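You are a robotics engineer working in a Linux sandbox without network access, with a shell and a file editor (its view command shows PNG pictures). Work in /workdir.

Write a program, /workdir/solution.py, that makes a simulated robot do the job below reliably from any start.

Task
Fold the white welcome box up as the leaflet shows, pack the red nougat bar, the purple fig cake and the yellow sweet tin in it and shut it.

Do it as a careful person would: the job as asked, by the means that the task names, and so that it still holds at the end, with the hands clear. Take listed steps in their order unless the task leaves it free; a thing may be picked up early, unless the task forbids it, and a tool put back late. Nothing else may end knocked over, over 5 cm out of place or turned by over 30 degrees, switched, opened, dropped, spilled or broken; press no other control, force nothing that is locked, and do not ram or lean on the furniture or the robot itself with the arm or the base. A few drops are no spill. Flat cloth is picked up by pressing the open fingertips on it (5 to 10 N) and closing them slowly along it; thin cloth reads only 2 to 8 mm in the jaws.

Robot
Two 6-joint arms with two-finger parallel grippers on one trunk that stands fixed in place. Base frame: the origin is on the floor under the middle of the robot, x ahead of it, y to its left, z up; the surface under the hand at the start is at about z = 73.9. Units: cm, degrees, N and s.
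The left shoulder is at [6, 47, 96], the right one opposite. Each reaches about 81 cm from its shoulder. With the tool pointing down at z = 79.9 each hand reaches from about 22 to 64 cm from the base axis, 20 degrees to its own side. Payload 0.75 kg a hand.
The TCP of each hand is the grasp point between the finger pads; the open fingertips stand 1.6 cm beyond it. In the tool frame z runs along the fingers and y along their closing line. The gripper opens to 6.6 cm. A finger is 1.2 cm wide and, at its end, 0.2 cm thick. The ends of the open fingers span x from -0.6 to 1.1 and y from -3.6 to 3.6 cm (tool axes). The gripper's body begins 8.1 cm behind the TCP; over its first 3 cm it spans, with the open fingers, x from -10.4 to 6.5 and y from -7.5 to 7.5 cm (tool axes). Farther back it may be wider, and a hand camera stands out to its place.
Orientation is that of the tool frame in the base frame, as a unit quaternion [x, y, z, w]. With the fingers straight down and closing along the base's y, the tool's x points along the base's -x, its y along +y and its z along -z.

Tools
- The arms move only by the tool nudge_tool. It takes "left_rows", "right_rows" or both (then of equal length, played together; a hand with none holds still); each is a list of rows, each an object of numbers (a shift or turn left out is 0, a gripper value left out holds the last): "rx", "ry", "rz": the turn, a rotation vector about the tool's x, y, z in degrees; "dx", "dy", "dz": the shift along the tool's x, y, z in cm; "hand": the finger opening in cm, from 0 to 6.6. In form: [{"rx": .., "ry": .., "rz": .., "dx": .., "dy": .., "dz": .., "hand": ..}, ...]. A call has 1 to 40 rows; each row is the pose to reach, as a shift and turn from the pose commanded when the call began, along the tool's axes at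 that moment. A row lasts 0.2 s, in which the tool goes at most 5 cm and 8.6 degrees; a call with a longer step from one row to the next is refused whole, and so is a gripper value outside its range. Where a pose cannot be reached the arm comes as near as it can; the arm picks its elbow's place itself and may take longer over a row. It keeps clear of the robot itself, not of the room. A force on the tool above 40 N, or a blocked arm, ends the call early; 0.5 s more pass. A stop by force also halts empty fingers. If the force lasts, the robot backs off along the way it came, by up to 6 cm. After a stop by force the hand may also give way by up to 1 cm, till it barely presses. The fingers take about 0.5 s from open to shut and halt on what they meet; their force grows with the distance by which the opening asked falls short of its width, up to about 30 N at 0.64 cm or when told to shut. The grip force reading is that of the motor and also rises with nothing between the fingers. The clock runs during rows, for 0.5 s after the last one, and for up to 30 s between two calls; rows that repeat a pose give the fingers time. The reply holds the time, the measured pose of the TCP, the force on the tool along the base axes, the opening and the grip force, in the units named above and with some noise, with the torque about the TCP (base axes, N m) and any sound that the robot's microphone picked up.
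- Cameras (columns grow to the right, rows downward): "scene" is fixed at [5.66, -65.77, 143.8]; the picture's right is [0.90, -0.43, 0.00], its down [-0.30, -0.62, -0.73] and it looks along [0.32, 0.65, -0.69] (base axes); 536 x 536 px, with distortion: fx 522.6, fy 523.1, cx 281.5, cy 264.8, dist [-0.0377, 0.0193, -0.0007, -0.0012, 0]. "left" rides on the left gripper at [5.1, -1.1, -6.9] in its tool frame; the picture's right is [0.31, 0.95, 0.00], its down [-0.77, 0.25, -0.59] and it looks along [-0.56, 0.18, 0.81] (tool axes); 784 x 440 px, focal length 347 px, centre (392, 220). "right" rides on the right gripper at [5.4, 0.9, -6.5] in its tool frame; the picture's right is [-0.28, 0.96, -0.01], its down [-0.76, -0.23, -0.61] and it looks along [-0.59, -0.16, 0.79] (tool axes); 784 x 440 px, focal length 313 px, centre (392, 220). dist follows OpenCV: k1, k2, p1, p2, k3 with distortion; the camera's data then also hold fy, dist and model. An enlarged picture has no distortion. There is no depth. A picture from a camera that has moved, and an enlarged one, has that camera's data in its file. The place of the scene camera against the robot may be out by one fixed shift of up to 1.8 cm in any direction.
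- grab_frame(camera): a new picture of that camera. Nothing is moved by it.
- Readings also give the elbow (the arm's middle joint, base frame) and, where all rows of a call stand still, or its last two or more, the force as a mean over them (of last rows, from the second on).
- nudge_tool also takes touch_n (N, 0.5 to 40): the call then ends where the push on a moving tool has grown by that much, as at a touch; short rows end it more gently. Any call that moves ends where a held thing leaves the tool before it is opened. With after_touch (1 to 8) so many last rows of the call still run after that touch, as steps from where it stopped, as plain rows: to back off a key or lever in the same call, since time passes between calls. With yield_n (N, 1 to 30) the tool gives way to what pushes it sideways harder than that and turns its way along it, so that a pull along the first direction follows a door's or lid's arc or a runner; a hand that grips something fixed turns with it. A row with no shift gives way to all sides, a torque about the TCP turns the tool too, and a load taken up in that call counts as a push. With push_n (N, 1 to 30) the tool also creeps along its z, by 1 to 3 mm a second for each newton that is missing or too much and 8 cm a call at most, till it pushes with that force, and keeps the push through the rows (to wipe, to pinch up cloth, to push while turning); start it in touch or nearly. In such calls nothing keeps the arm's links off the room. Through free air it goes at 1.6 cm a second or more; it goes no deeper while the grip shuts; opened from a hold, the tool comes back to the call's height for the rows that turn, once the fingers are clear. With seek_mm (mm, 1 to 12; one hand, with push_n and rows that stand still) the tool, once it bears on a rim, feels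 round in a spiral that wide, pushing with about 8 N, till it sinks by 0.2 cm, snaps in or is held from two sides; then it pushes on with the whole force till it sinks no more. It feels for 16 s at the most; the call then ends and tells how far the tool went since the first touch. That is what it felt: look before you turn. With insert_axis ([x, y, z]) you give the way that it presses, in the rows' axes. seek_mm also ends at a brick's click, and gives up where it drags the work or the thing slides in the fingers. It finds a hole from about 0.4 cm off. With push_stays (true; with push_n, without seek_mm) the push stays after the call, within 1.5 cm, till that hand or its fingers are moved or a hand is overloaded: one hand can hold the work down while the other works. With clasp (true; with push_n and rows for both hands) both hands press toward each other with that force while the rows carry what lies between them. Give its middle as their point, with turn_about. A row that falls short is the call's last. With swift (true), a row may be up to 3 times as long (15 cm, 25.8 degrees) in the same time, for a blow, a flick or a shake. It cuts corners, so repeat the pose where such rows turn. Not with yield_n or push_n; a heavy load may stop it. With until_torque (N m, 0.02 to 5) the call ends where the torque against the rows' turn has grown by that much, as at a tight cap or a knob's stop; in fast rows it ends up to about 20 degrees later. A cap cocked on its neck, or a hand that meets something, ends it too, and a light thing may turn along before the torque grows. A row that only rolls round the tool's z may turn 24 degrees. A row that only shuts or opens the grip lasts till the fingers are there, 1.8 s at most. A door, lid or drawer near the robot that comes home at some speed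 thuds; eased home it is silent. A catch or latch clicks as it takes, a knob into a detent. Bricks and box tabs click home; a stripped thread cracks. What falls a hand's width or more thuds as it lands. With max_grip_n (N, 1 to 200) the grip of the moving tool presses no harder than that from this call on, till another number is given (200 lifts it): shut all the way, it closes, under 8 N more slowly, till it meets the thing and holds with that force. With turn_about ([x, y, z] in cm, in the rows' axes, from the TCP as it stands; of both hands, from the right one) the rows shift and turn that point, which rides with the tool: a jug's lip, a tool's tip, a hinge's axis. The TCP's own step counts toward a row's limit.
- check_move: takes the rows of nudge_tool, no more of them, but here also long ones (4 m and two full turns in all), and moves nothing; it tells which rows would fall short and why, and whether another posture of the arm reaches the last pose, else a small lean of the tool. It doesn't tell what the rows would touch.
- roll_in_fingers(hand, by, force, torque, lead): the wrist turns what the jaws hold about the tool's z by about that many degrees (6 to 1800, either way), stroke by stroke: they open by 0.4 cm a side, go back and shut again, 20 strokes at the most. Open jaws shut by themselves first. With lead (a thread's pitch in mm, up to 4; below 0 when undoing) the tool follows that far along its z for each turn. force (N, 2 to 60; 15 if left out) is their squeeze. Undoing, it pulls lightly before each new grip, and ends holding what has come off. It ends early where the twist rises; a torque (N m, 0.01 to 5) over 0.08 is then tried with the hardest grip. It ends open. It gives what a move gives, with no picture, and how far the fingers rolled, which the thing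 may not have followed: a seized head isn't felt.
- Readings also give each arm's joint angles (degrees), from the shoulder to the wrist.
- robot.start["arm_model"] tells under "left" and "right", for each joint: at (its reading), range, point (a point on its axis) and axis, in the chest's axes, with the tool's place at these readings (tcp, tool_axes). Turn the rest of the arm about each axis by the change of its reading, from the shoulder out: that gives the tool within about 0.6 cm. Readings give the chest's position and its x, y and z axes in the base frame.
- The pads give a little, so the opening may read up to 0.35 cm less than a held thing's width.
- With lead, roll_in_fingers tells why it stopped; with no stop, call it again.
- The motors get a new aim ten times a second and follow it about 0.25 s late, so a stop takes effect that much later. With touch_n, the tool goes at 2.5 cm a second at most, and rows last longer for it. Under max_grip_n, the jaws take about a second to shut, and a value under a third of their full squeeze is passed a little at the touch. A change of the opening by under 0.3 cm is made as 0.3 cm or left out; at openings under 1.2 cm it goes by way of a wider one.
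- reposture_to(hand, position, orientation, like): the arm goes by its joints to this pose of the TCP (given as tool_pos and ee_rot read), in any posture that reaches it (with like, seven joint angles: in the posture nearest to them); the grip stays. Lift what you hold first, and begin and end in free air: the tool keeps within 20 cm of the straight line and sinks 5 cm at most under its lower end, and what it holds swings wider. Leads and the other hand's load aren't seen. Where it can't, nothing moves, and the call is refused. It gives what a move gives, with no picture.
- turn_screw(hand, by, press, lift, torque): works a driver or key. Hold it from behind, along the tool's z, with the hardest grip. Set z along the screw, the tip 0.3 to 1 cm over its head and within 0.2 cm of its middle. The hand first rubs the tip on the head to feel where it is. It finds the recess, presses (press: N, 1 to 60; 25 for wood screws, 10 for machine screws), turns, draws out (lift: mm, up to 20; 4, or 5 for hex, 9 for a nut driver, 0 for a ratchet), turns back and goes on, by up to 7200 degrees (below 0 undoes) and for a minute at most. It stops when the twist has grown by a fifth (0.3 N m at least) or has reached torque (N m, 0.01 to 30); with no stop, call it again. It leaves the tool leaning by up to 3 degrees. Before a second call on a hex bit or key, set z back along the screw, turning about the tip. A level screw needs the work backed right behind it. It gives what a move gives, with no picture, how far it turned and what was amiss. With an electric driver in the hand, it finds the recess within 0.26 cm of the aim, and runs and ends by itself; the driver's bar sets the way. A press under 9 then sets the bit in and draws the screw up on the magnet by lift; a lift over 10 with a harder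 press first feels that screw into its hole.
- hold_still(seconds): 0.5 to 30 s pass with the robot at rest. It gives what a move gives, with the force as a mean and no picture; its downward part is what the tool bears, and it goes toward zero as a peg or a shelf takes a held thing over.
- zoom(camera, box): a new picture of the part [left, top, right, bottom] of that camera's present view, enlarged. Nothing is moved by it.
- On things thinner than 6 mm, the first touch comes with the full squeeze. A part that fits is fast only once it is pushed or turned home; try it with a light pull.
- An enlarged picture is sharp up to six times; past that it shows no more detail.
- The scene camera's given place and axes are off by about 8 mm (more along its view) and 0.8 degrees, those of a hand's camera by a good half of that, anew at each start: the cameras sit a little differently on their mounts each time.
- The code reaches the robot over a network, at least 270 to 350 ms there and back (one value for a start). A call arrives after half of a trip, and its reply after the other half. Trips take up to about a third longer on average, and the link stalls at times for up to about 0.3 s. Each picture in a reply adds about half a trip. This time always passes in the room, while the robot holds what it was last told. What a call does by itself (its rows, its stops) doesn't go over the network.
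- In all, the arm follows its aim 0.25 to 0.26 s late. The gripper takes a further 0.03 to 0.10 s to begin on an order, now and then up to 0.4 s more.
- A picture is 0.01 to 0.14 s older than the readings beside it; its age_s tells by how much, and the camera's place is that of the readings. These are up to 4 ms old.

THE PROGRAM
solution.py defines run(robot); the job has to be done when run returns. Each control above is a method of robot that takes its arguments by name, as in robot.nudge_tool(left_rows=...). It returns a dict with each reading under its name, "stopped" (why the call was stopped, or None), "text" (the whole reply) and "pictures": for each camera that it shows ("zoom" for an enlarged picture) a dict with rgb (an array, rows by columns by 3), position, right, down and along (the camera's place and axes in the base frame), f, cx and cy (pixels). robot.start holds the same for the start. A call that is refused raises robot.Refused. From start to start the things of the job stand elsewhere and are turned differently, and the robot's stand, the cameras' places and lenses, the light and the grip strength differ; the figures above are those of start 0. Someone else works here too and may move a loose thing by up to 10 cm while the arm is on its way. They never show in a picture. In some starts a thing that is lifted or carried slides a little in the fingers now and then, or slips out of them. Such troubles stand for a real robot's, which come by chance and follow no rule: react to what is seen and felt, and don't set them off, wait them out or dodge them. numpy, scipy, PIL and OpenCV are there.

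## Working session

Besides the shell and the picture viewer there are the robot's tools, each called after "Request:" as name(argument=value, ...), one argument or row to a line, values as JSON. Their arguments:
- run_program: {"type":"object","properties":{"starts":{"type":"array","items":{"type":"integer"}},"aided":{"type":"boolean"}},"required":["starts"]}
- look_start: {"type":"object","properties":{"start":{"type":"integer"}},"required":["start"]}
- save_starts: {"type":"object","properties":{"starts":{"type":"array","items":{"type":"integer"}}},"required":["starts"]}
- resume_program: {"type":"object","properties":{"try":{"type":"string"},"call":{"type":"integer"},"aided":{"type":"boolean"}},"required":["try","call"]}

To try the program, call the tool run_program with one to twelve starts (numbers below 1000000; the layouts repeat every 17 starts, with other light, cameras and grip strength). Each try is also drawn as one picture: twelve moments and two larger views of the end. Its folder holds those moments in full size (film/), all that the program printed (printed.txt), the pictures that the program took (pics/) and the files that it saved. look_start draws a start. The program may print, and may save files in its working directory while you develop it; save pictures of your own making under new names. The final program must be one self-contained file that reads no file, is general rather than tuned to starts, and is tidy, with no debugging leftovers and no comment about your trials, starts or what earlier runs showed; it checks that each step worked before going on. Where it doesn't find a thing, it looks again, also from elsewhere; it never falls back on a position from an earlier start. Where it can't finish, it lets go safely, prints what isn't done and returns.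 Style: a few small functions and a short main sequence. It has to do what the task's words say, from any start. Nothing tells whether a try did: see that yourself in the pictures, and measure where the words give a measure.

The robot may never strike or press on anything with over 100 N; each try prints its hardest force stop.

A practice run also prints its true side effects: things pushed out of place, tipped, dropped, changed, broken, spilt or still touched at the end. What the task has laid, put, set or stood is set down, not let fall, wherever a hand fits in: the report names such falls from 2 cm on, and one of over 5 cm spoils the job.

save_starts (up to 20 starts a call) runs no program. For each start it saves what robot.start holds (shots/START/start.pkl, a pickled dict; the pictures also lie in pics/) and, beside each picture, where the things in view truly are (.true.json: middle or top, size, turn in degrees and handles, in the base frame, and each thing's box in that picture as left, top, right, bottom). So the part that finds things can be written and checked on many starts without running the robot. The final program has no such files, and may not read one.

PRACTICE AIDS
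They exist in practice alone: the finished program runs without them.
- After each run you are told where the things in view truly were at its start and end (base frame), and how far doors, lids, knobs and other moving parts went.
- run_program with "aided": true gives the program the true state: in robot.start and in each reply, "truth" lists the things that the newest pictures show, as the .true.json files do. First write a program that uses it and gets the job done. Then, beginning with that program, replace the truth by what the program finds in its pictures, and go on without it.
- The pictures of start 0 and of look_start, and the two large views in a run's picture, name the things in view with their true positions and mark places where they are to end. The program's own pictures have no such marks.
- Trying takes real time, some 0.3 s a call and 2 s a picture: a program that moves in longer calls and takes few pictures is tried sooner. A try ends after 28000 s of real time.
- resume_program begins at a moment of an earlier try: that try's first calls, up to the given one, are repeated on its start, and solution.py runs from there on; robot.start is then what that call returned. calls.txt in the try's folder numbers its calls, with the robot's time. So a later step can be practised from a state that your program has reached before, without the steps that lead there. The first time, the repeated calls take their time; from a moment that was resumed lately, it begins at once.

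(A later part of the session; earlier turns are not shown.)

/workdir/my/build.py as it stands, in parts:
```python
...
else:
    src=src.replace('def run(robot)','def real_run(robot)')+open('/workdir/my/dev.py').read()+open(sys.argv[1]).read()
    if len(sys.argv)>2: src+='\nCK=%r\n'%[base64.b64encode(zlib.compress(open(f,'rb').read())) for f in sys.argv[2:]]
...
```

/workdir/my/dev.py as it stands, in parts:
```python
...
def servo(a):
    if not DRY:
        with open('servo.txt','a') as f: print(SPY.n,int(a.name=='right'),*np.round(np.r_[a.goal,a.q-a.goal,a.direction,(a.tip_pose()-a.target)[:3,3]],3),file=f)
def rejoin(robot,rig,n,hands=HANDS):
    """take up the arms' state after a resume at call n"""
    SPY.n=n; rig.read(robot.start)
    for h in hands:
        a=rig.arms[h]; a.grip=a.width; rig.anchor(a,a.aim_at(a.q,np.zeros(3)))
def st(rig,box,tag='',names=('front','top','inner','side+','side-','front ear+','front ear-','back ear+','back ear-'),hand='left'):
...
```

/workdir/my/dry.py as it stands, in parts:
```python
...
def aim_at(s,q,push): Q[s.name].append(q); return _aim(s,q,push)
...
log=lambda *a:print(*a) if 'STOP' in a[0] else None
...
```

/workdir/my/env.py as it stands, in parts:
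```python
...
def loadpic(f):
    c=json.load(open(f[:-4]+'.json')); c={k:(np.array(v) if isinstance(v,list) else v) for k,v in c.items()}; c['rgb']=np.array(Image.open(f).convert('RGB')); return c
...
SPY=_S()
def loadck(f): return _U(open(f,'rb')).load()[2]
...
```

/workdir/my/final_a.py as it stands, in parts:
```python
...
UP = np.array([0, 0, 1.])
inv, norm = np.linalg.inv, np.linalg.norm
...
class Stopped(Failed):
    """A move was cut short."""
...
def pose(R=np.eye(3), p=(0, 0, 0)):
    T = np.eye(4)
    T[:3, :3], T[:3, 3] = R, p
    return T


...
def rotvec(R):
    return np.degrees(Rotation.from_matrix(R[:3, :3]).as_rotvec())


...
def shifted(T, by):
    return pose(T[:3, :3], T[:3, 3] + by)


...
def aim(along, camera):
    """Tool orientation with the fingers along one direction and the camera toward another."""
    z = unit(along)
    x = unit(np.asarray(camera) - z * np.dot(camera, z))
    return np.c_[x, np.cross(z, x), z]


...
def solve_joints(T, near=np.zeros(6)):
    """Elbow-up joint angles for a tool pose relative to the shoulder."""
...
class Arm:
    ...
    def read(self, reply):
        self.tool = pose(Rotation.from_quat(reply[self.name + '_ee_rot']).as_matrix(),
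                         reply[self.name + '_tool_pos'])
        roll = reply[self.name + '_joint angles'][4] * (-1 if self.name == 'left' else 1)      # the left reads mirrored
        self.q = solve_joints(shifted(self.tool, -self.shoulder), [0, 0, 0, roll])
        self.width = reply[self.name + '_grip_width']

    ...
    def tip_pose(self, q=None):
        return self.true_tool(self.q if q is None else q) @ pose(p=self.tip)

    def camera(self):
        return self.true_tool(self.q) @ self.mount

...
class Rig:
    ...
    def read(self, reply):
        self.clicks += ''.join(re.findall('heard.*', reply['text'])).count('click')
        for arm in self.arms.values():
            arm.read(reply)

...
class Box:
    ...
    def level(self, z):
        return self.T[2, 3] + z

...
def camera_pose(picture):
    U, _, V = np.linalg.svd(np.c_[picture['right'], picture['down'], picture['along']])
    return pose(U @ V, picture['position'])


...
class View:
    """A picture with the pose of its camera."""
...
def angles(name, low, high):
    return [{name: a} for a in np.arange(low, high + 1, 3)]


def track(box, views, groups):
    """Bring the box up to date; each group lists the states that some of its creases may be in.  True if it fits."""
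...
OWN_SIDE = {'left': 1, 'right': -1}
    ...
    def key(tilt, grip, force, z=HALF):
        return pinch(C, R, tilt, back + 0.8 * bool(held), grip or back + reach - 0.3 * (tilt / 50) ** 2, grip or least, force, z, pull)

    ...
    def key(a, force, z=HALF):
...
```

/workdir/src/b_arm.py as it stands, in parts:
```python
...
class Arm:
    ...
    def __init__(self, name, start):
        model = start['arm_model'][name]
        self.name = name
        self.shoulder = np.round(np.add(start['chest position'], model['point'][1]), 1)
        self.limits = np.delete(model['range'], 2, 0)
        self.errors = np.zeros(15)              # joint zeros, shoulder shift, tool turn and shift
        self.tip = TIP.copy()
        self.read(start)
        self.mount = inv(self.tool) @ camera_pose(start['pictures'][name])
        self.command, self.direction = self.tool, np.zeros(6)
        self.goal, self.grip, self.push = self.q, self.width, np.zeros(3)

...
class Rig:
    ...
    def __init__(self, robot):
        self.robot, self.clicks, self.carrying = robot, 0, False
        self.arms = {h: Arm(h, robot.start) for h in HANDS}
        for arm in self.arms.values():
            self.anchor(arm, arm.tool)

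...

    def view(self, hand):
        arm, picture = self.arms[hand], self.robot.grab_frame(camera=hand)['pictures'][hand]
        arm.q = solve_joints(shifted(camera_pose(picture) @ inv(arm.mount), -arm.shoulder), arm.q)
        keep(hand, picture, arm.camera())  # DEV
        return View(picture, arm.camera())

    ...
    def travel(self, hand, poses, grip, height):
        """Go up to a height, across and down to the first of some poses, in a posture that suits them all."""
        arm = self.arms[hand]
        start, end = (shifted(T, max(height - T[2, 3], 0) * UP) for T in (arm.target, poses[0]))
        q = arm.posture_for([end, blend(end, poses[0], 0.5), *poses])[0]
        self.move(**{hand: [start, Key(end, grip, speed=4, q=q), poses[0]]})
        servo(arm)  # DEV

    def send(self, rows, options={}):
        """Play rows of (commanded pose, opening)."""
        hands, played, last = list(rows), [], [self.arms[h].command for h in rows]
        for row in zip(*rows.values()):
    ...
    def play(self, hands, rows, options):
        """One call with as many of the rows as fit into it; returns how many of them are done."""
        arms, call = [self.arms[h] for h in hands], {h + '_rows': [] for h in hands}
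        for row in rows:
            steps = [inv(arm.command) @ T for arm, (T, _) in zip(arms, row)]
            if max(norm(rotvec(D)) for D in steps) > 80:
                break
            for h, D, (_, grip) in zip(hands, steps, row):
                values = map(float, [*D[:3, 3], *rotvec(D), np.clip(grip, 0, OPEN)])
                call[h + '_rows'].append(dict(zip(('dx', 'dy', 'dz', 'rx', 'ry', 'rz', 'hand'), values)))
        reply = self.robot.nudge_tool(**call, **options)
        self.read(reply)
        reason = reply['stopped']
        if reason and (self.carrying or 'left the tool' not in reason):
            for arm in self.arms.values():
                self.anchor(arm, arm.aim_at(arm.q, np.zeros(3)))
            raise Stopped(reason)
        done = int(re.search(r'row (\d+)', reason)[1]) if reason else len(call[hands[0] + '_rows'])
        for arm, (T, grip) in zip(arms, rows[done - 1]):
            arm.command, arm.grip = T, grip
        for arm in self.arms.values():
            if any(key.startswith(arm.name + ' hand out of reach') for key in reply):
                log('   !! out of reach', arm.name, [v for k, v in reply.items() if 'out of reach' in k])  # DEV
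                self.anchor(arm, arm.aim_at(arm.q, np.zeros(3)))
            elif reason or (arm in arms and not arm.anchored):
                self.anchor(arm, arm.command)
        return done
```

View /workdir/my/m.png

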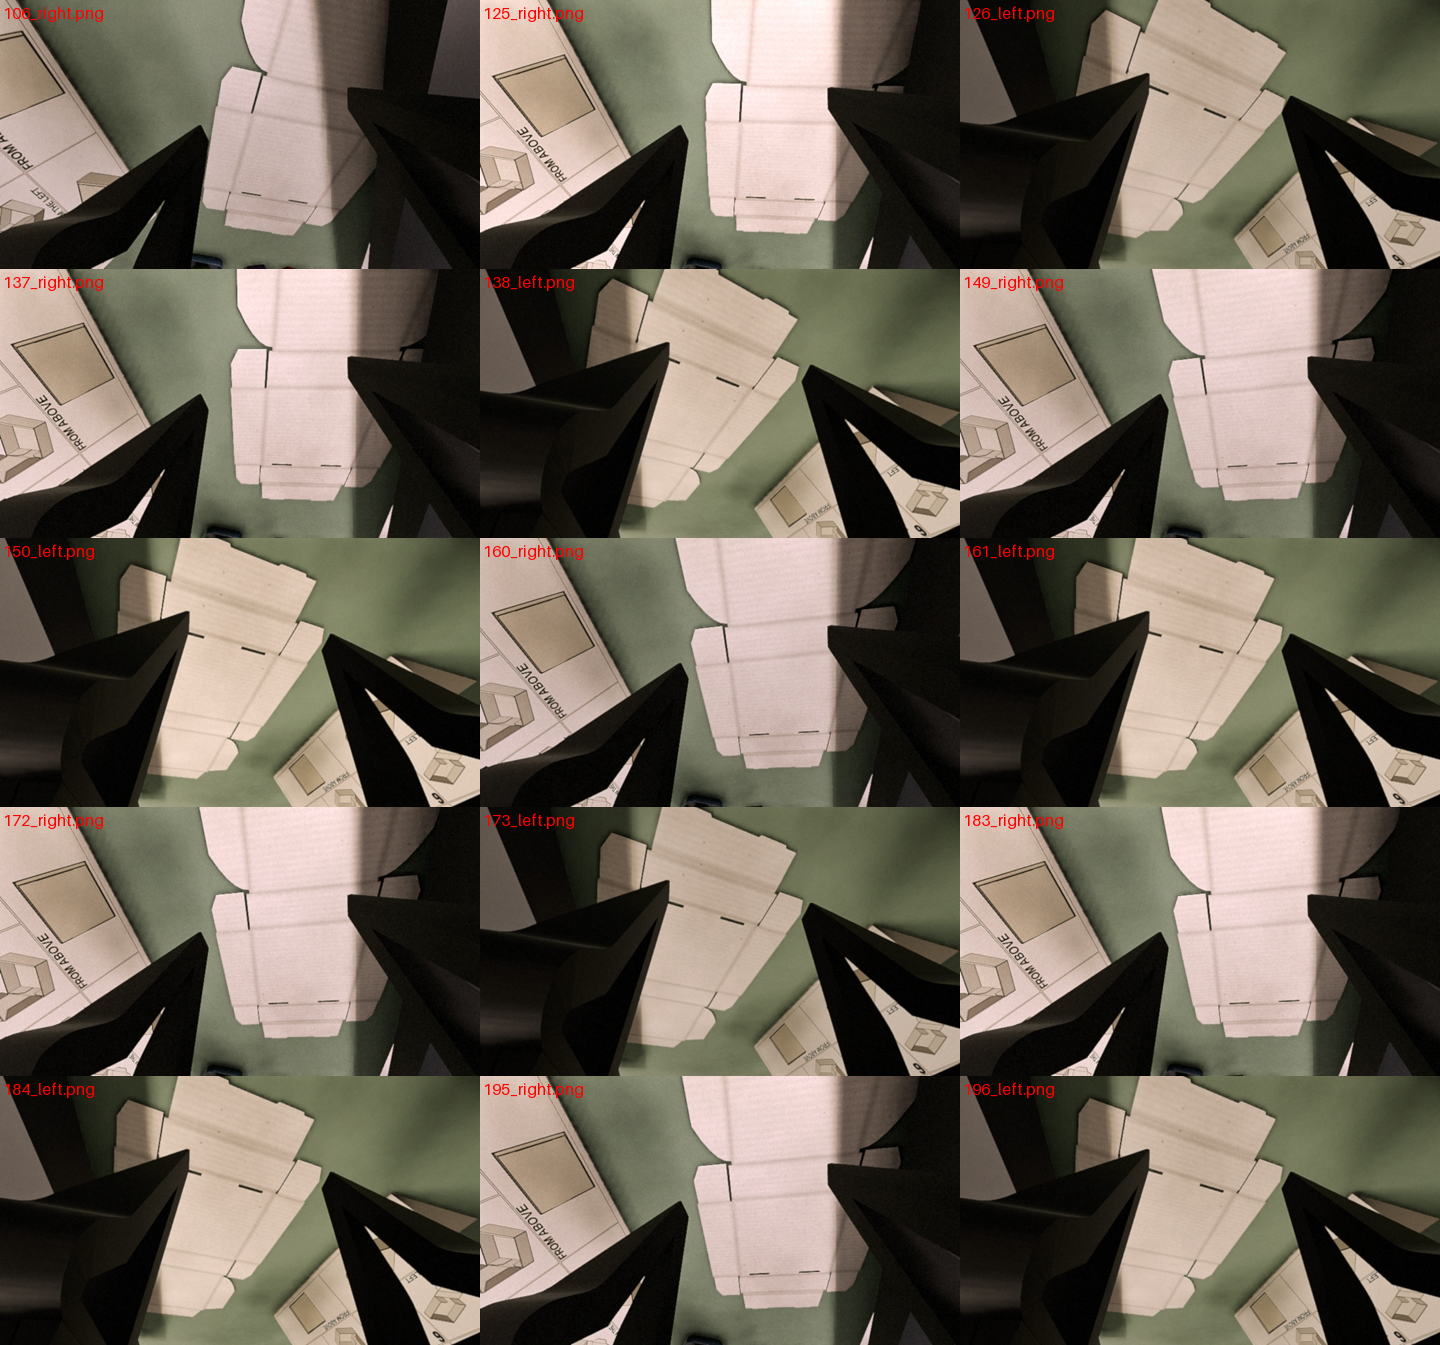

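```bash
cd /workdir && sed -n '295,307p' runs/077_start208/calls.txt | awk '{printf "%s:%s%s ", $1,$2,substr($4,1,1)}'; echo; sed -n '240,338p' runs/076_start208/calls.txt | awk '{printf "%s:%s%s ", $1,$2,substr($4,1,1)}'; echo; ls runs/076_start208/film; ls runs/076_start208/pics | grep png | tail -24 | tr '\n' ' '; python3 - <<'E'
from PIL import Image
import glob
fs=sorted(glob.glob('/workdir/runs/076_start208/film/*'))
ims=[Image.open(f) for f in fs[-5:-1]]
print([i.size for i in ims])
W=Image.new('RGB',(1400,1050))
for j,i in enumerate(ims): W.paste(i.resize((700,525)),(700*(j%2),525*(j//2)))
W.save('/workdir/my/m.png')
E
```

```text
295:720.8g 296:724.6n 297:726.6n 298:730.0n 299:732.2n 300:737.6n 301:740.1n 302:744.0n 303:746.8n 304:750.3n 305:750.6g 306:751.0g 307:756.1n 
240:566.1n 241:568.4n 242:573.0n 243:578.6n 244:582.8n 245:584.5n 246:584.8g 247:588.6n 248:590.9n 249:594.9n 250:600.6n 251:603.5n 252:603.8g 253:607.8n 254:610.1n 255:614.3n 256:619.9n 257:622.9n 258:623.3g 259:627.3n 260:629.3n 261:631.1n 262:632.6n 263:635.6n 264:636.0g 265:640.6n 266:642.6n 267:647.7n 268:652.3n 269:655.8n 270:656.1g 271:660.2n 272:662.3n 273:664.0n 274:665.4n 275:668.5n 276:668.8g 277:673.2n 278:675.3n 279:680.5n 280:681.5r 281:682.6r 282:683.6n 283:688.0n 284:691.5n 285:691.8g 286:695.2n 287:697.3n 288:701.3n 289:703.3n 290:707.7n 291:709.1n 292:711.8n 293:714.8n 294:715.1g 295:715.6g 296:720.5n 297:722.5n 298:727.6n 299:728.7r 300:730.2r 301:731.3n 302:736.0n 303:739.4n 304:739.8g 305:743.2n 306:745.2n 307:748.2n 308:750.3n 309:755.6n 310:756.8n 311:758.0n 312:759.5n 313:762.0n 314:765.0n 315:765.4g 316:766.0g 317:770.1n 318:772.2n 319:775.2n 320:777.3n 321:781.0n 322:782.2n 323:783.7n 324:786.1n 325:789.1n 326:789.4g 327:789.9g 328:793.8n 329:795.8n 330:799.1n 331:801.6n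 332:806.4n 333:808.5n 334:812.3n 335:815.1n 336:818.6n 337:819.0g 338:819.4g 
00_0s.png
01_41s.png
02_81s.png
03_106s.png
04_155s.png
05_219s.png
06_309s.png
07_432s.png
08_595s.png
09_697s.png
10_819s.png
11_917s.png
276_right.png 282_right.png 291_right.png 298_right.png 304_right.png 311_right.png 317_right.png 324_right.png 333_right.png 343_right.png 344_left.png 354_right.png 365_right.png 366_left.png 377_right.png 378_left.png 389_left.png 390_right.png 400_left.png 401_right.png 412_left.png 413_right.png 423_left.png 424_right.png [(640, 400), (640, 400), (640, 400), (640, 400)]
```

View /workdir/my/m.png

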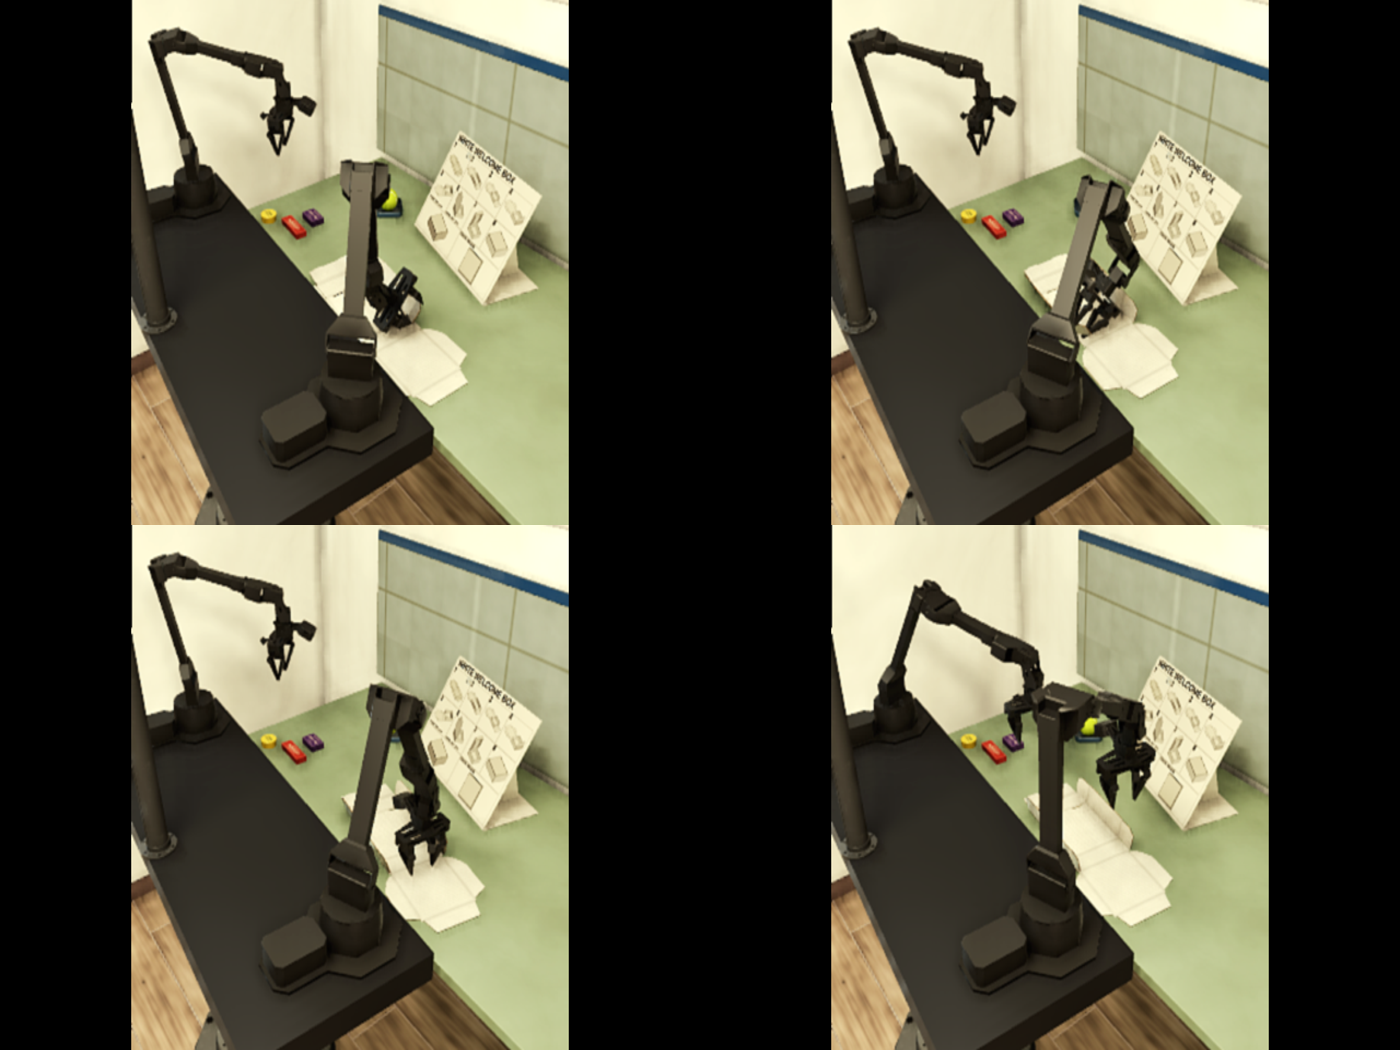

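```bash
cd /workdir && cat >> my/env.py <<'E'
def picview(rig,f):
    """a view from a picture file, with a rig's calibration"""
    p=loadpic(f); arm=rig.arms['left' if 'left' in f else 'right']
    arm.q=solve_joints(shifted(camera_pose(p)@inv(arm.mount),-arm.shoulder),np.zeros(6)); return View(p,arm.camera())
E
cat > my/t1.py <<'E'
exec(open('/workdir/my/env.py').read())
def seen(box,share,loose): print('%.2f'%share,box.T[:2,3],'%.1f'%rotvec(box.T)[2],{k:round(v) for k,v in box.folds.items() if abs(v)>1})
rig,box=loadck('runs/077_start208/ck_1.pkl')
P=lambda *n:[picview(rig,f'runs/076_start208/pics/{k}.png') for k in n]
box.folds['side-']=45; box.folds['back ear-']=24
track(box,P('324_right'),[angles('side-',0,93),angles('back ear-',-3,48)])
track(box,P('333_right'),[angles('side-',0,93),angles('back ear-',-3,48)])
track(box,P('343_right','344_left'),[])
track(box,P('354_right'),[angles('side-',0,95),angles('back ear-',-3,48)])
for a in (('365_right','366_left'),('377_right','378_left')):
    box.T=pose(p=[37,-13,box.T[2,3]]); track(box,P(*a),[])
for a in (('389_left','390_right'),('400_left','401_right'),('412_left','413_right'),('423_left','424_right')):
    track(box,P(*a),[angles('back ear-',0,120)])
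E
python3 my/t1.py; cat src/c_box.py | sed -n '1,200p' | grep -v '^$' | head -90
```

```text
0.81 [ 37.05 -15.78] -3.4 {'side+': 79, 'back ear+': -1, 'side-': 67, 'back ear-': 11}
0.85 [ 39.54 -15.97] -7.8 {'side+': 79, 'back ear+': -1, 'side-': 70, 'back ear-': 2}
0.83 [ 37.78 -15.33] -2.7 {'side+': 79, 'back ear+': -1, 'side-': 70, 'back ear-': 2}
0.86 [ 40.87 -15.44] -8.2 {'side+': 79, 'back ear+': -1, 'side-': 78, 'back ear-': -3}
0.78 [ 36.64 -13.38] -5.4 {'side+': 78, 'back ear+': -1, 'side-': 78, 'back ear-': -3}
0.80 [ 36.55 -12.9 ] -3.9 {'side+': 78, 'back ear+': -1, 'side-': 78, 'back ear-': -3}
0.81 [ 36.65 -12.82] -3.2 {'side+': 78, 'back ear+': -1, 'side-': 78, 'back ear-': 4}
0.80 [ 36.78 -12.73] -2.4 {'side+': 78, 'back ear+': -1, 'side-': 78}
0.81 [ 36.97 -12.71] -1.5 {'side+': 78, 'back ear+': -1, 'side-': 78}
0.81 [ 36.91 -12.28] -0.3 {'side+': 78, 'back ear+': -1, 'side-': 78, 'back ear-': 4}
# ---------------------------------------------------------------- the box
# Box frame: origin in the middle of the floor's card, y toward the front wall, z up.
# A name that ends in + or - tells on which side of x = 0 the panel lies.
HALF = 0.15                                     # half the thickness of the card
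def cutting_pattern():
    """For each panel of the flat blank: its parent, a point on its crease, the crease's axis, its outline."""
    def both(half):
        return half + [(-x, y) for x, y in half[::-1]]
    panels = {
        'floor': (None, None, None, both([(8.15, -8.65), (8.15, 8.65)])),
        'front': ('floor', (0, 8.65), (1, 0), both([(8.17, 8.65), (8.32, 9.2), (8.32, 13.76)])),
        'top': ('front', (0, 13.76), (1, 0), both([(7.9, 13.76), (7.86, 14.45)])),
        'inner': ('top', (0, 14.45), (1, 0), both([(7.86, 14.45), (7.55, 19.23), (6.2, 19.23), (6.03, 19.54),
                                                   (2.92, 19.54), (2.76, 19.23)])),
        'back': ('floor', (0, -8.65), (-1, 0), both([(8.2, -13.75), (8.2, -8.65)])),
        'lid': ('back', (0, -13.75), (-1, 0), both([(7.87, -30.05), (7.87, -13.75)])),
        'flap': ('lid', (0, -30.05), (-1, 0), both([(6.13, -34.32), (7.31, -30.05)]))}
    outlines = {
        'side': [(8.15, -8.33), (13.3, -8.33), (13.3, 8.33), (8.15, 8.33)],
        'front ear': [(13.1, 8.33), (13.1, 12.3), (12.1, 14.29), (8.52, 14.29), (8.52, 8.33)],
        'back ear': [(8.53, -8.33), (8.53, -13.99), (12.12, -13.99), (13.12, -11.98), (13.12, -8.33)],
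        'wing': [(7.68, -29.3), (7.91, -29.27), (12.11, -27.62), (12.11, -18.94), (11.33, -17.29),
                 (10.44, -16.01), (9.52, -15.02), (8.65, -14.43), (7.68, -14.29)]}
    for s, n in ((1, '+'), (-1, '-')):
        creases = {'side': ('floor', (s * 8.15, 0), (0, -s)), 'front ear': ('side' + n, (0, 8.33), (1, 0)),
                   'back ear': ('side' + n, (0, -8.33), (-1, 0)), 'wing': ('lid', (s * 7.68, 0), (0, -s))}
        for name, outline in outlines.items():
            panels[name + n] = (*creases[name], [(s * x, y) for x, y in outline][::s])
    return panels
PANELS = cutting_pattern()
NAMES = list(PANELS)
SLOTS = [[(x - 1.84, 7.82), (x - 1.84, 8.29), (x + 1.84, 8.29), (x + 1.84, 7.82)] for x in (-4.5, 4.5)]
def panel_frames(folds):
    """The poses that take each panel from the flat blank to its place, given the creases' angles."""
    frames = {'floor': np.eye(4)}
    for name, (parent, point, axis, _) in list(PANELS.items())[1:]:
        R, p = rot(*folds.get(name, 0) * np.array(axis)), np.array([*point, 0.])
        frames[name] = frames[parent] @ pose(R, p - R @ p)
    return np.array([frames[name] for name in NAMES])
def within_outline(outline, points):
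    A = np.array(outline)
    B, x, y = np.roll(A, -1, 0), points[:, :1], points[:, 1:2]
    slope = (B[:, 0] - A[:, 0]) / (B[:, 1] - A[:, 1] + 1e-12)
    return (((A[:, 1] > y) != (B[:, 1] > y)) & (x < A[:, 0] + slope * (y - A[:, 1]))).sum(1) % 2 == 1
def panel_edges(spacing=0.3):
    """Points on the edges of both faces: their panels, whether on a crease, places, tangents and outward normals."""
    found = []
    loops = [(i, PANELS[name][3]) for i, name in enumerate(NAMES)] + [(0, slot) for slot in SLOTS]
    for panel, loop in loops:
        for a, b in zip(np.array(loop), np.roll(loop, -1, 0)):
            n, (tx, ty) = round(norm(b - a) / spacing), unit(b - a)
            points = a + np.outer((np.arange(n) + 0.5) / max(n, 1), b - a)
            beyond = points + 0.08 * np.array([ty, -tx])
            creased = np.any([within_outline(p[3], beyond) for p in PANELS.values()], 0) & (loop not in SLOTS)
            found += [(panel, creased[i], *points[i], z, tx, ty, 0, ty, -tx, 0)
                      for i in range(n) for z in (HALF, -HALF) if i % 2 or not creased[i]]
    found = np.array(found)
    return found[:, 0].astype(int), found[:, 1] > 0, found[:, 2:5], found[:, 5:8], found[:, 8:]
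EDGE_PANEL, EDGE_CREASED, EDGE_POINT, EDGE_TANGENT, EDGE_NORMAL = panel_edges()
def edge_points(frames, which=slice(None), offset=0):
    F = frames[EDGE_PANEL[which]]
    return np.einsum('nij,nj->ni', F[:, :3, :3], EDGE_POINT[which] + offset) + F[:, :3, 3]
def edges_in_sight(frames, eye):
    """Indices of the edge points that face the eye and that no panel hides; a crease counts only on the box's outline."""
    points = edge_points(frames, offset=0.4 * EDGE_CREASED[:, None] * EDGE_NORMAL)
    facing = np.sum(frames[EDGE_PANEL, :3, 2] * (eye - points), 1) * np.sign(EDGE_POINT[:, 2])
    which = np.flatnonzero(facing > 0.1 * norm(eye - points, axis=1))
    for i, name in enumerate(NAMES):
        for z in (HALF, -HALF):
            p, e = apply(inv(frames[i]), points[which]), apply(inv(frames[i]), eye)
            t = (z - p[:, 2]) / (e[2] - p[:, 2] + 1e-9)
            k = np.flatnonzero(((t > 0.002) | EDGE_CREASED[which]) & (t < 1) & (EDGE_PANEL[which] != i))
            which = np.delete(which, k[within_outline(PANELS[name][3], p[k] + t[k, None] * (e - p[k]))])
    return which
class Box:
    """Where the box is believed to be and how far its creases are folded."""
    def __init__(self, T):
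        self.T, self.folds = T, dict.fromkeys(NAMES[1:], 0.)
    def level(self, z):
        return self.T[2, 3] + z
    def panel(self, name, folds={}):
        return self.T @ panel_frames({**self.folds, **folds})[NAMES.index(name)]
    def crease(self, name, along, folds={}):
        """A frame on a panel's crease, x pointing along the panel as it lay flat."""
        parent, point, (x, y), _ = PANELS[name]
        return self.panel(parent, folds) @ pose(rot(z=atan2(x, -y)), [*(point + along * np.abs([x, y])), 0])
```

```bash
cd /workdir && cat > my/t2.py <<'E'
exec(open('/workdir/my/env.py').read())
rig,box=loadck('runs/077_start208/ck_1.pkl')
print({h:a.tip for h,a in rig.arms.items()})
for d in ('076','077'):
  for f in sorted(_g.glob(f'runs/{d}_start208/pics/*.png')):
    n=int(f.split('/')[-1][:3])
    if 200<n<(430 if d=='076' else 290):
        picview(rig,f); h='left' if 'left' in f else 'right'; T=rig.arms[h].tip_pose()
        print(d,n,h,T[:3,3]-[0,0,box.level(17)],rotvec(T@inv(pose(aim(-UP,[0,OWN_SIDE[h],0])))))
E
python3 my/t2.py; grep '^tip' runs/077_start208/log.txt
```

```text
{'left': array([0.26, 0.05, 1.29]), 'right': array([0.24, 0.39, 1.85])}
076 217 right [ 33.62 -33.82  -0.06] [-0.04 -0.23  0.02]
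076 226 right [ 38.32 -33.89  -0.04] [0.05 0.1  0.26]
076 233 right [ 38.08 -33.39  -0.04] [ 0.08 -0.19 -0.24]
076 239 right [ 33.52 -34.03  -0.01] [ 0.05 -0.26  0.16]
076 246 right [ 38.63 -33.72   0.02] [-0.04 -0.16  0.02]
076 253 right [ 34.32 -35.48  -0.11] [-0.1  -0.3  -0.02]
076 260 right [ 38.99 -35.38   0.04] [ 0.15 -0.25  0.03]
076 266 right [ 34.3  -35.37  -0.12] [-0.13 -0.04  0.12]
076 276 right [ 39.02 -35.49  -0.19] [0.16 0.22 0.02]
076 282 right [ 37.46 -34.     0.01] [-0.11  0.    0.11]
076 291 right [ 30.26 -33.75  -0.05] [-0.16 -0.05  0.04]
076 298 right [ 30.16 -33.38  -0.06] [-0.14  0.02  0.03]
076 304 right [ 30.68 -33.46  -0.14] [-0.11  0.06  0.21]
076 311 right [ 37.04 -35.49  -0.13] [-0.08 -0.2   0.19]
076 317 right [ 30.1  -35.29  -0.02] [-0.02 -0.23 -0.03]
076 324 right [ 37.07 -35.41   0.04] [-0.09 -0.22  0.09]
076 333 right [ 30.19 -35.71  -0.02] [ 0.05 -0.14  0.16]
076 343 right [ 37.09 -35.49   0.07] [ 0.03 -0.29 -0.02]
076 344 left [32.97  4.56 -0.14] [-0.08  0.13  0.11]
076 354 right [ 30.7  -34.62   1.41] [1.71 0.55 0.08]
076 365 right [ 36.91 -32.36   1.28] [ 2.02  0.63 -0.08]
076 366 left [32.84  7.19 -1.01] [0.88 0.97 0.23]
076 377 right [ 36.78 -32.36   1.22] [ 1.82  0.74 -0.12]
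076 378 left [32.86  7.26 -0.84] [0.84 0.85 0.35]
076 389 left [32.85  7.22 -1.02] [1.05 1.07 0.19]
076 390 right [ 36.28 -32.27   1.34] [ 1.97  0.63 -0.14]
076 400 left [32.91  7.39 -1.02] [0.94 0.88 0.36]
076 401 right [ 36.47 -32.26   1.36] [ 2.08  0.54 -0.25]
076 412 left [32.86  7.35 -0.99] [0.71 0.94 0.26]
076 413 right [ 36.59 -32.05   1.41] [ 1.75  0.65 -0.32]
076 423 left [32.84  7.44 -0.98] [1.01 0.83 0.2 ]
076 424 right [ 36.77 -32.09   1.28] [ 2.12  0.45 -0.35]
077 217 right [ 33.59 -33.87  -0.05] [ 0.17 -0.08  0.17]
077 226 right [ 38.16 -33.86  -0.04] [0.11 0.04 0.24]
077 233 right [ 37.83 -33.51  -0.16] [ 0.11 -0.   -0.19]
077 239 right [ 33.69 -34.     0.03] [ 0.04 -0.03  0.1 ]
077 246 right [ 38.63 -33.72  -0.05] [ 0.28 -0.1   0.01]
077 253 right [ 34.29 -35.47   0.01] [ 0.03 -0.24  0.21]
077 259 right [ 39.09 -35.43  -0.  ] [ 0.16 -0.19 -0.16]
077 266 right [ 34.17 -35.47  -0.05] [-0.15 -0.13 -0.13]
077 275 right [ 39.02 -35.35  -0.06] [ 0.19 -0.09 -0.09]
077 281 right [ 37.49 -33.95   0.02] [ 0.07 -0.07 -0.19]
tip right [-0.01  0.38  0.09] [ 0.11  0.48 -0.1  -0.43]
tip left [ 0.04  0.04 -0.44] [-0.08  0.25  0.09 -0.3 ]
tip right [-0.01  0.39  0.08] [ 0.11  0.49 -0.1  -0.43]
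tip left [ 0.01  0.05 -0.39] [-0.07  0.24  0.09 -0.28]
```

```bash
cd /workdir && python3 - <<'E'
import numpy as np,glob
A=[]
for f in sorted(glob.glob('runs/07[3-7]*/servo.txt')):
    d=np.loadtxt(f); e=np.linalg.norm(d[:,-3:],axis=1); A.append(e)
    big=d[e>0.55]
    print(f[5:17],len(e),np.round(np.percentile(e,[50,90,99]),2),[(int(b[0]),round(float(np.linalg.norm(b[-3:])),1)) for b in big][:8])
print(np.percentile(np.concatenate(A),[50,90,95,99]))
E
grep -h '!!' runs/07[3-7]*/log.txt | grep -v 'MOVED\|click' | sed 's/[0-9]\+/N/g' | cut -c1-150 | sort | uniq -c | sort -rn | head -20
```

```text
073_start0/s 209 [0.15 0.25 0.33] []
073_start11/ 204 [0.12 0.2  0.28] []
073_start12/ 206 [0.16 0.3  0.41] [(89, 0.6)]
073_start13/ 63 [0.15 0.24 0.3 ] []
073_start14/ 193 [0.12 0.2  0.28] []
073_start15/ 222 [0.15 0.26 0.39] []
073_start16/ 196 [0.12 0.22 0.3 ] []
073_start6/s 92 [0.18 0.94 1.74] [(237, 1.1), (239, 1.7), (243, 1.1), (245, 1.7), (249, 0.9), (251, 1.8), (255, 1.0), (257, 1.7)]
074_start103 202 [0.14 0.27 0.34] []
074_start104 135 [0.15 0.27 0.36] []
074_start105 202 [0.12 0.22 0.27] []
074_start107 202 [0.15 0.25 0.32] []
074_start108 184 [0.15 0.28 0.39] []
074_start109 209 [0.16 0.25 0.41] []
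074_start110 198 [0.18 0.36 0.54] [(244, 0.6)]
074_start111 174 [0.12 0.19 0.23] []
074_start112 221 [0.14 0.25 0.52] [(256, 1.8), (258, 3.0)]
074_start113 196 [0.19 0.37 0.55] [(245, 0.6), (513, 0.6)]
074_start115 206 [0.11 0.19 0.27] []
074_start116 212 [0.18 0.34 0.5 ] [(141, 0.9)]
075_start104 205 [0.15 0.26 0.38] []
075_start108 202 [0.15 0.25 0.31] []
075_start110 198 [0.19 0.34 0.46] [(435, 0.6)]
075_start111 211 [0.12 0.19 0.29] []
075_start119 196 [0.12 0.19 0.25] []
075_start120 193 [0.15 0.24 0.35] []
075_start122 198 [0.16 0.25 0.38] []
075_start123 216 [0.16 0.24 0.33] []
075_start130 175 [0.15 0.25 0.38] []
075_start131 198 [0.15 0.28 0.42] []
075_start134 206 [0.19 0.35 0.52] [(330, 0.6), (571, 0.6)]
075_start135 183 [0.15 0.25 0.33] []
077_start204 60 [0.11 0.22 0.28] []
077_start206 210 [0.12 0.2  0.28] []
077_start207 203 [0.11 0.2  0.32] []
077_start208 203 [0.12 0.21 0.3 ] []
[0.14427751 0.26040276 0.30781667 0.43479296]
     60    !! N stopped in row N (right hand): the held thing left the tool; the commanded pose is now the measured one
     14    !! N stopped in row N (left hand): the held thing left the tool; the commanded pose is now the measured one
     11    !! out of reach right ["row N (row N: the arm would meet the robot's body; short by N.N cm and N.N degrees)"]
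      9    !! N stopped in row N (right hand): the force on the tool passed its limit at N N (the readings are from after the stop); the commanded pose is now
      3    !! STOPPED 
      2    !! N stopped (right hand): the held thing left the tool; the commanded pose is now the measured one
      1    !! N heard: thud
```

```bash
cd /workdir && python3 - <<'E'
p='src/b_arm.py'; s=open(p).read()
s=s.replace('''        self.command, self.direction = self.tool, np.zeros(6)
''','''        self.command, self.anchored, self.direction = self.tool, False, np.zeros(6)
''')
old=s[s.index("        for arm in self.arms.values():\n            self.anchor(arm, arm.tool)"):s.index("    def view(self, hand):")]
new='''        self.anchor({arm: arm.tool for arm in self.arms.values()})

    def read(self, reply):
        """Take a reply in.  After a stop, or a pose out of reach, an arm is only known to aim near where it is."""
        self.reply = reply  # DEV
        self.clicks += ''.join(re.findall('heard.*', reply['text'])).count('click')
        for arm in self.arms.values():
            arm.read(reply)
            if reply['stopped'] or any(key.startswith(arm.name + ' hand out of reach') for key in reply):
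                if not reply['stopped']: log('   !! out of reach', SPY.n, arm.name, [v for k, v in reply.items() if 'out of reach' in k])  # DEV
                arm.command, arm.anchored = arm.tool, False

    def anchor(self, aims):
        """Command poses outright where needed, so that later shifts count from known ones."""
        for arm, T in 3 * list(aims.items()):
            if not arm.anchored:
                with suppress(self.robot.Refused):
                    reply = self.robot.reposture_to(hand=arm.name, position=T[:3, 3].tolist(),
                                                    orientation=Rotation.from_matrix(T[:3, :3]).as_quat().tolist())
                    arm.command, arm.anchored = T, True
                    self.read(reply)

'''
s=s.replace(old,new)
old=s[s.index("        self.read(reply)\n        reason = reply['stopped']"):]
new='''        reason, done = reply['stopped'], len(call[hands[0] + '_rows'])
        if reason and (self.carrying or 'left the tool' not in reason):
            self.read(reply)
            self.anchor({arm: arm.aim_at(arm.q, np.zeros(3)) for arm in self.arms.values()})
            raise Stopped(reason)
        done = int((re.findall(r'row (\\d+)', reason or '') + [done])[0])
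        for arm, (T, grip) in zip(arms, rows[done - 1]):
            arm.command, arm.grip = T, grip
        aims = {arm: arm.command for arm in self.arms.values()}
        self.read(reply)
        self.anchor({arm: T if reason or arm.anchored else arm.aim_at(arm.q, arm.push) for arm, T in aims.items()})
        return done

'''
s=s.replace(old,new+'\n')
s=s.replace('''        servo(arm)  # DEV
''','''        servo(arm)  # DEV
        if norm(arm.lag) > 0.7:
            arm.anchored = False
            self.anchor({arm: arm.command for arm in self.arms.values()})
''')
open(p,'w').write(s)
p='my/dev.py'; s=open(p).read()
s=s.replace("rig.anchor(a,a.aim_at(a.q,np.zeros(3)))","a.anchored=False; rig.anchor({a:a.aim_at(a.q,np.zeros(3))})").replace("SPY.n=n; rig.read(robot.start)","SPY.n=n; rig.read({'stopped':None,**robot.start})")
open(p,'w').write(s)
E
tail -5 src/b_arm.py | cat -A | tail -4; head -3 src/c_box.py; grep -n anchor src/[c-h]*.py my/dry.py; sed -n '228,263p' runs/076_start206/calls.txt | awk '{printf "%s:%s%s ", $1,$2,substr($4,1,1)}'; echo;  grep -B3 -A3 'out of reach' runs/07[45]*/log.txt | grep -A1 'out of reach' | cut -c1-150 | head -40
```

```text
        self.anchor({arm: T if reason or arm.anchored else arm.aim_at(arm.q, arm.push) for arm, T in aims.items()})$
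        return done$
$
$
# ---------------------------------------------------------------- the box
# Box frame: origin in the middle of the floor's card, y toward the front wall, z up.
# A name that ends in + or - tells on which side of x = 0 the panel lies.
228:544.1r 229:545.1r 230:546.4n 231:551.7n 232:555.1n 233:555.5g 234:559.6n 235:561.6n 236:563.9n 237:565.3n 238:568.4n 239:568.8g 240:573.0n 241:575.3n 242:577.5n 243:582.1n 244:587.8n 245:592.0n 246:593.7n 247:594.0g 248:597.8n 249:600.1n 250:604.3n 251:605.5n 252:606.5r 253:607.6r 254:609.8n 255:612.1n 256:615.3n 257:615.7g 258:620.0n 259:620.3g 260:625.0n 261:625.3g 262:629.9n 263:632.2n 
runs/074_start108/log.txt:    raise Failed(f'the {sweet.name} is out of reach')
runs/074_start108/log.txt:<run_path>.Failed: the red nougat bar is out of reach
runs/074_start108/log.txt-
--
runs/074_start111/log.txt:   !! out of reach right ["row 8 (row 8: the arm would meet the robot's body; short by 0.3 cm and 0.0 degrees)"]
runs/074_start111/log.txt-  see #380 0.75 [ 34.97 -10.86] -1.3 err [ 0.6 -0.5] front=46 top=21/15 inner=16/26 side+=78 frontE+=90 side-=70 frontE-=93/
--
runs/074_start111/log.txt:   !! out of reach right ["row 25 (row 25: the arm would meet the robot's body; short by 0.6 cm and 1.0 degrees)"]
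runs/074_start111/log.txt-press front=90 top=68 inner=112 side+=88 side-=88 frontE+=90 frontE-=90 backE+=71 backE-=74 [34.6, -3.9, 73.4] 1.0 l [ 0.22 
--
runs/074_start111/log.txt:   !! out of reach right ["row 23 (row 23: the arm would meet the robot's body; short by 0.5 cm and 1.0 degrees)"]
runs/074_start111/log.txt-press front=90 top=66 inner=113 side+=88 side-=88 frontE+=90 frontE-=90 backE+=74 backE-=78 [34.0, -3.7, 73.4] 2.0 l [0.17 0
--
runs/074_start111/log.txt:   !! out of reach right ["row 22 (row 22: the arm would meet the robot's body; short by 0.5 cm and 1.0 degrees)"]
runs/074_start111/log.txt-press front=90 top=67 inner=113 side+=88 side-=88 frontE+=90 frontE-=90 backE+=69 backE-=78 [33.8, -3.2, 73.4] 3.0 l [0.14 0
--
runs/074_start111/log.txt:   !! out of reach right ["row 23 (row 23: the arm would meet the robot's body; short by 0.7 cm and 1.0 degrees)"]
runs/074_start111/log.txt-press front=90 top=67 inner=113 side+=88 side-=88 frontE+=90 frontE-=90 backE+=72 backE-=77 [34.0, -3.5, 73.4] 2.0 l [0.16 0
--
runs/074_start111/log.txt:   !! out of reach right ["row 21 (row 21: the arm would meet the robot's body; short by 0.4 cm and 0.0 degrees)"]
runs/074_start111/log.txt-press front=90 top=64 inner=116 side+=88 side-=88 frontE+=90 frontE-=90 backE+=70 backE-=80 [33.3, -3.6, 73.4] 2.0 l [0.11 0
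--
runs/074_start111/log.txt:   !! out of reach right ["row 23 (row 23: the arm would meet the robot's body; short by 0.5 cm and 1.0 degrees)"]
runs/074_start111/log.txt-press front=90 top=63 inner=116 side+=88 side-=88 frontE+=90 frontE-=90 backE+=69 backE-=73 [34.1, -3.6, 73.4] 0.0 l [0.13 0
--
runs/074_start111/log.txt:   !! out of reach right ["row 25 (row 25: the arm would meet the robot's body; short by 0.7 cm and 1.0 degrees)"]
runs/074_start111/log.txt-press front=90 top=68 inner=112 side+=89 side-=88 frontE+=90 frontE-=90 backE+=69 backE-=75 [33.8, -3.6, 73.4] -3.0 l [0.22 
--
runs/074_start113/log.txt:   !! out of reach right ["row 25 (row 25: the arm would meet the robot's body; short by 0.7 cm and 1.0 degrees)"]
runs/074_start113/log.txt-press front=90 top=86 inner=95 side+=89 side-=89 frontE+=90 frontE-=90 backE+=71 backE-=75 [35.1, -4.9, 73.7] 2.0 l [ 0.15 -
```

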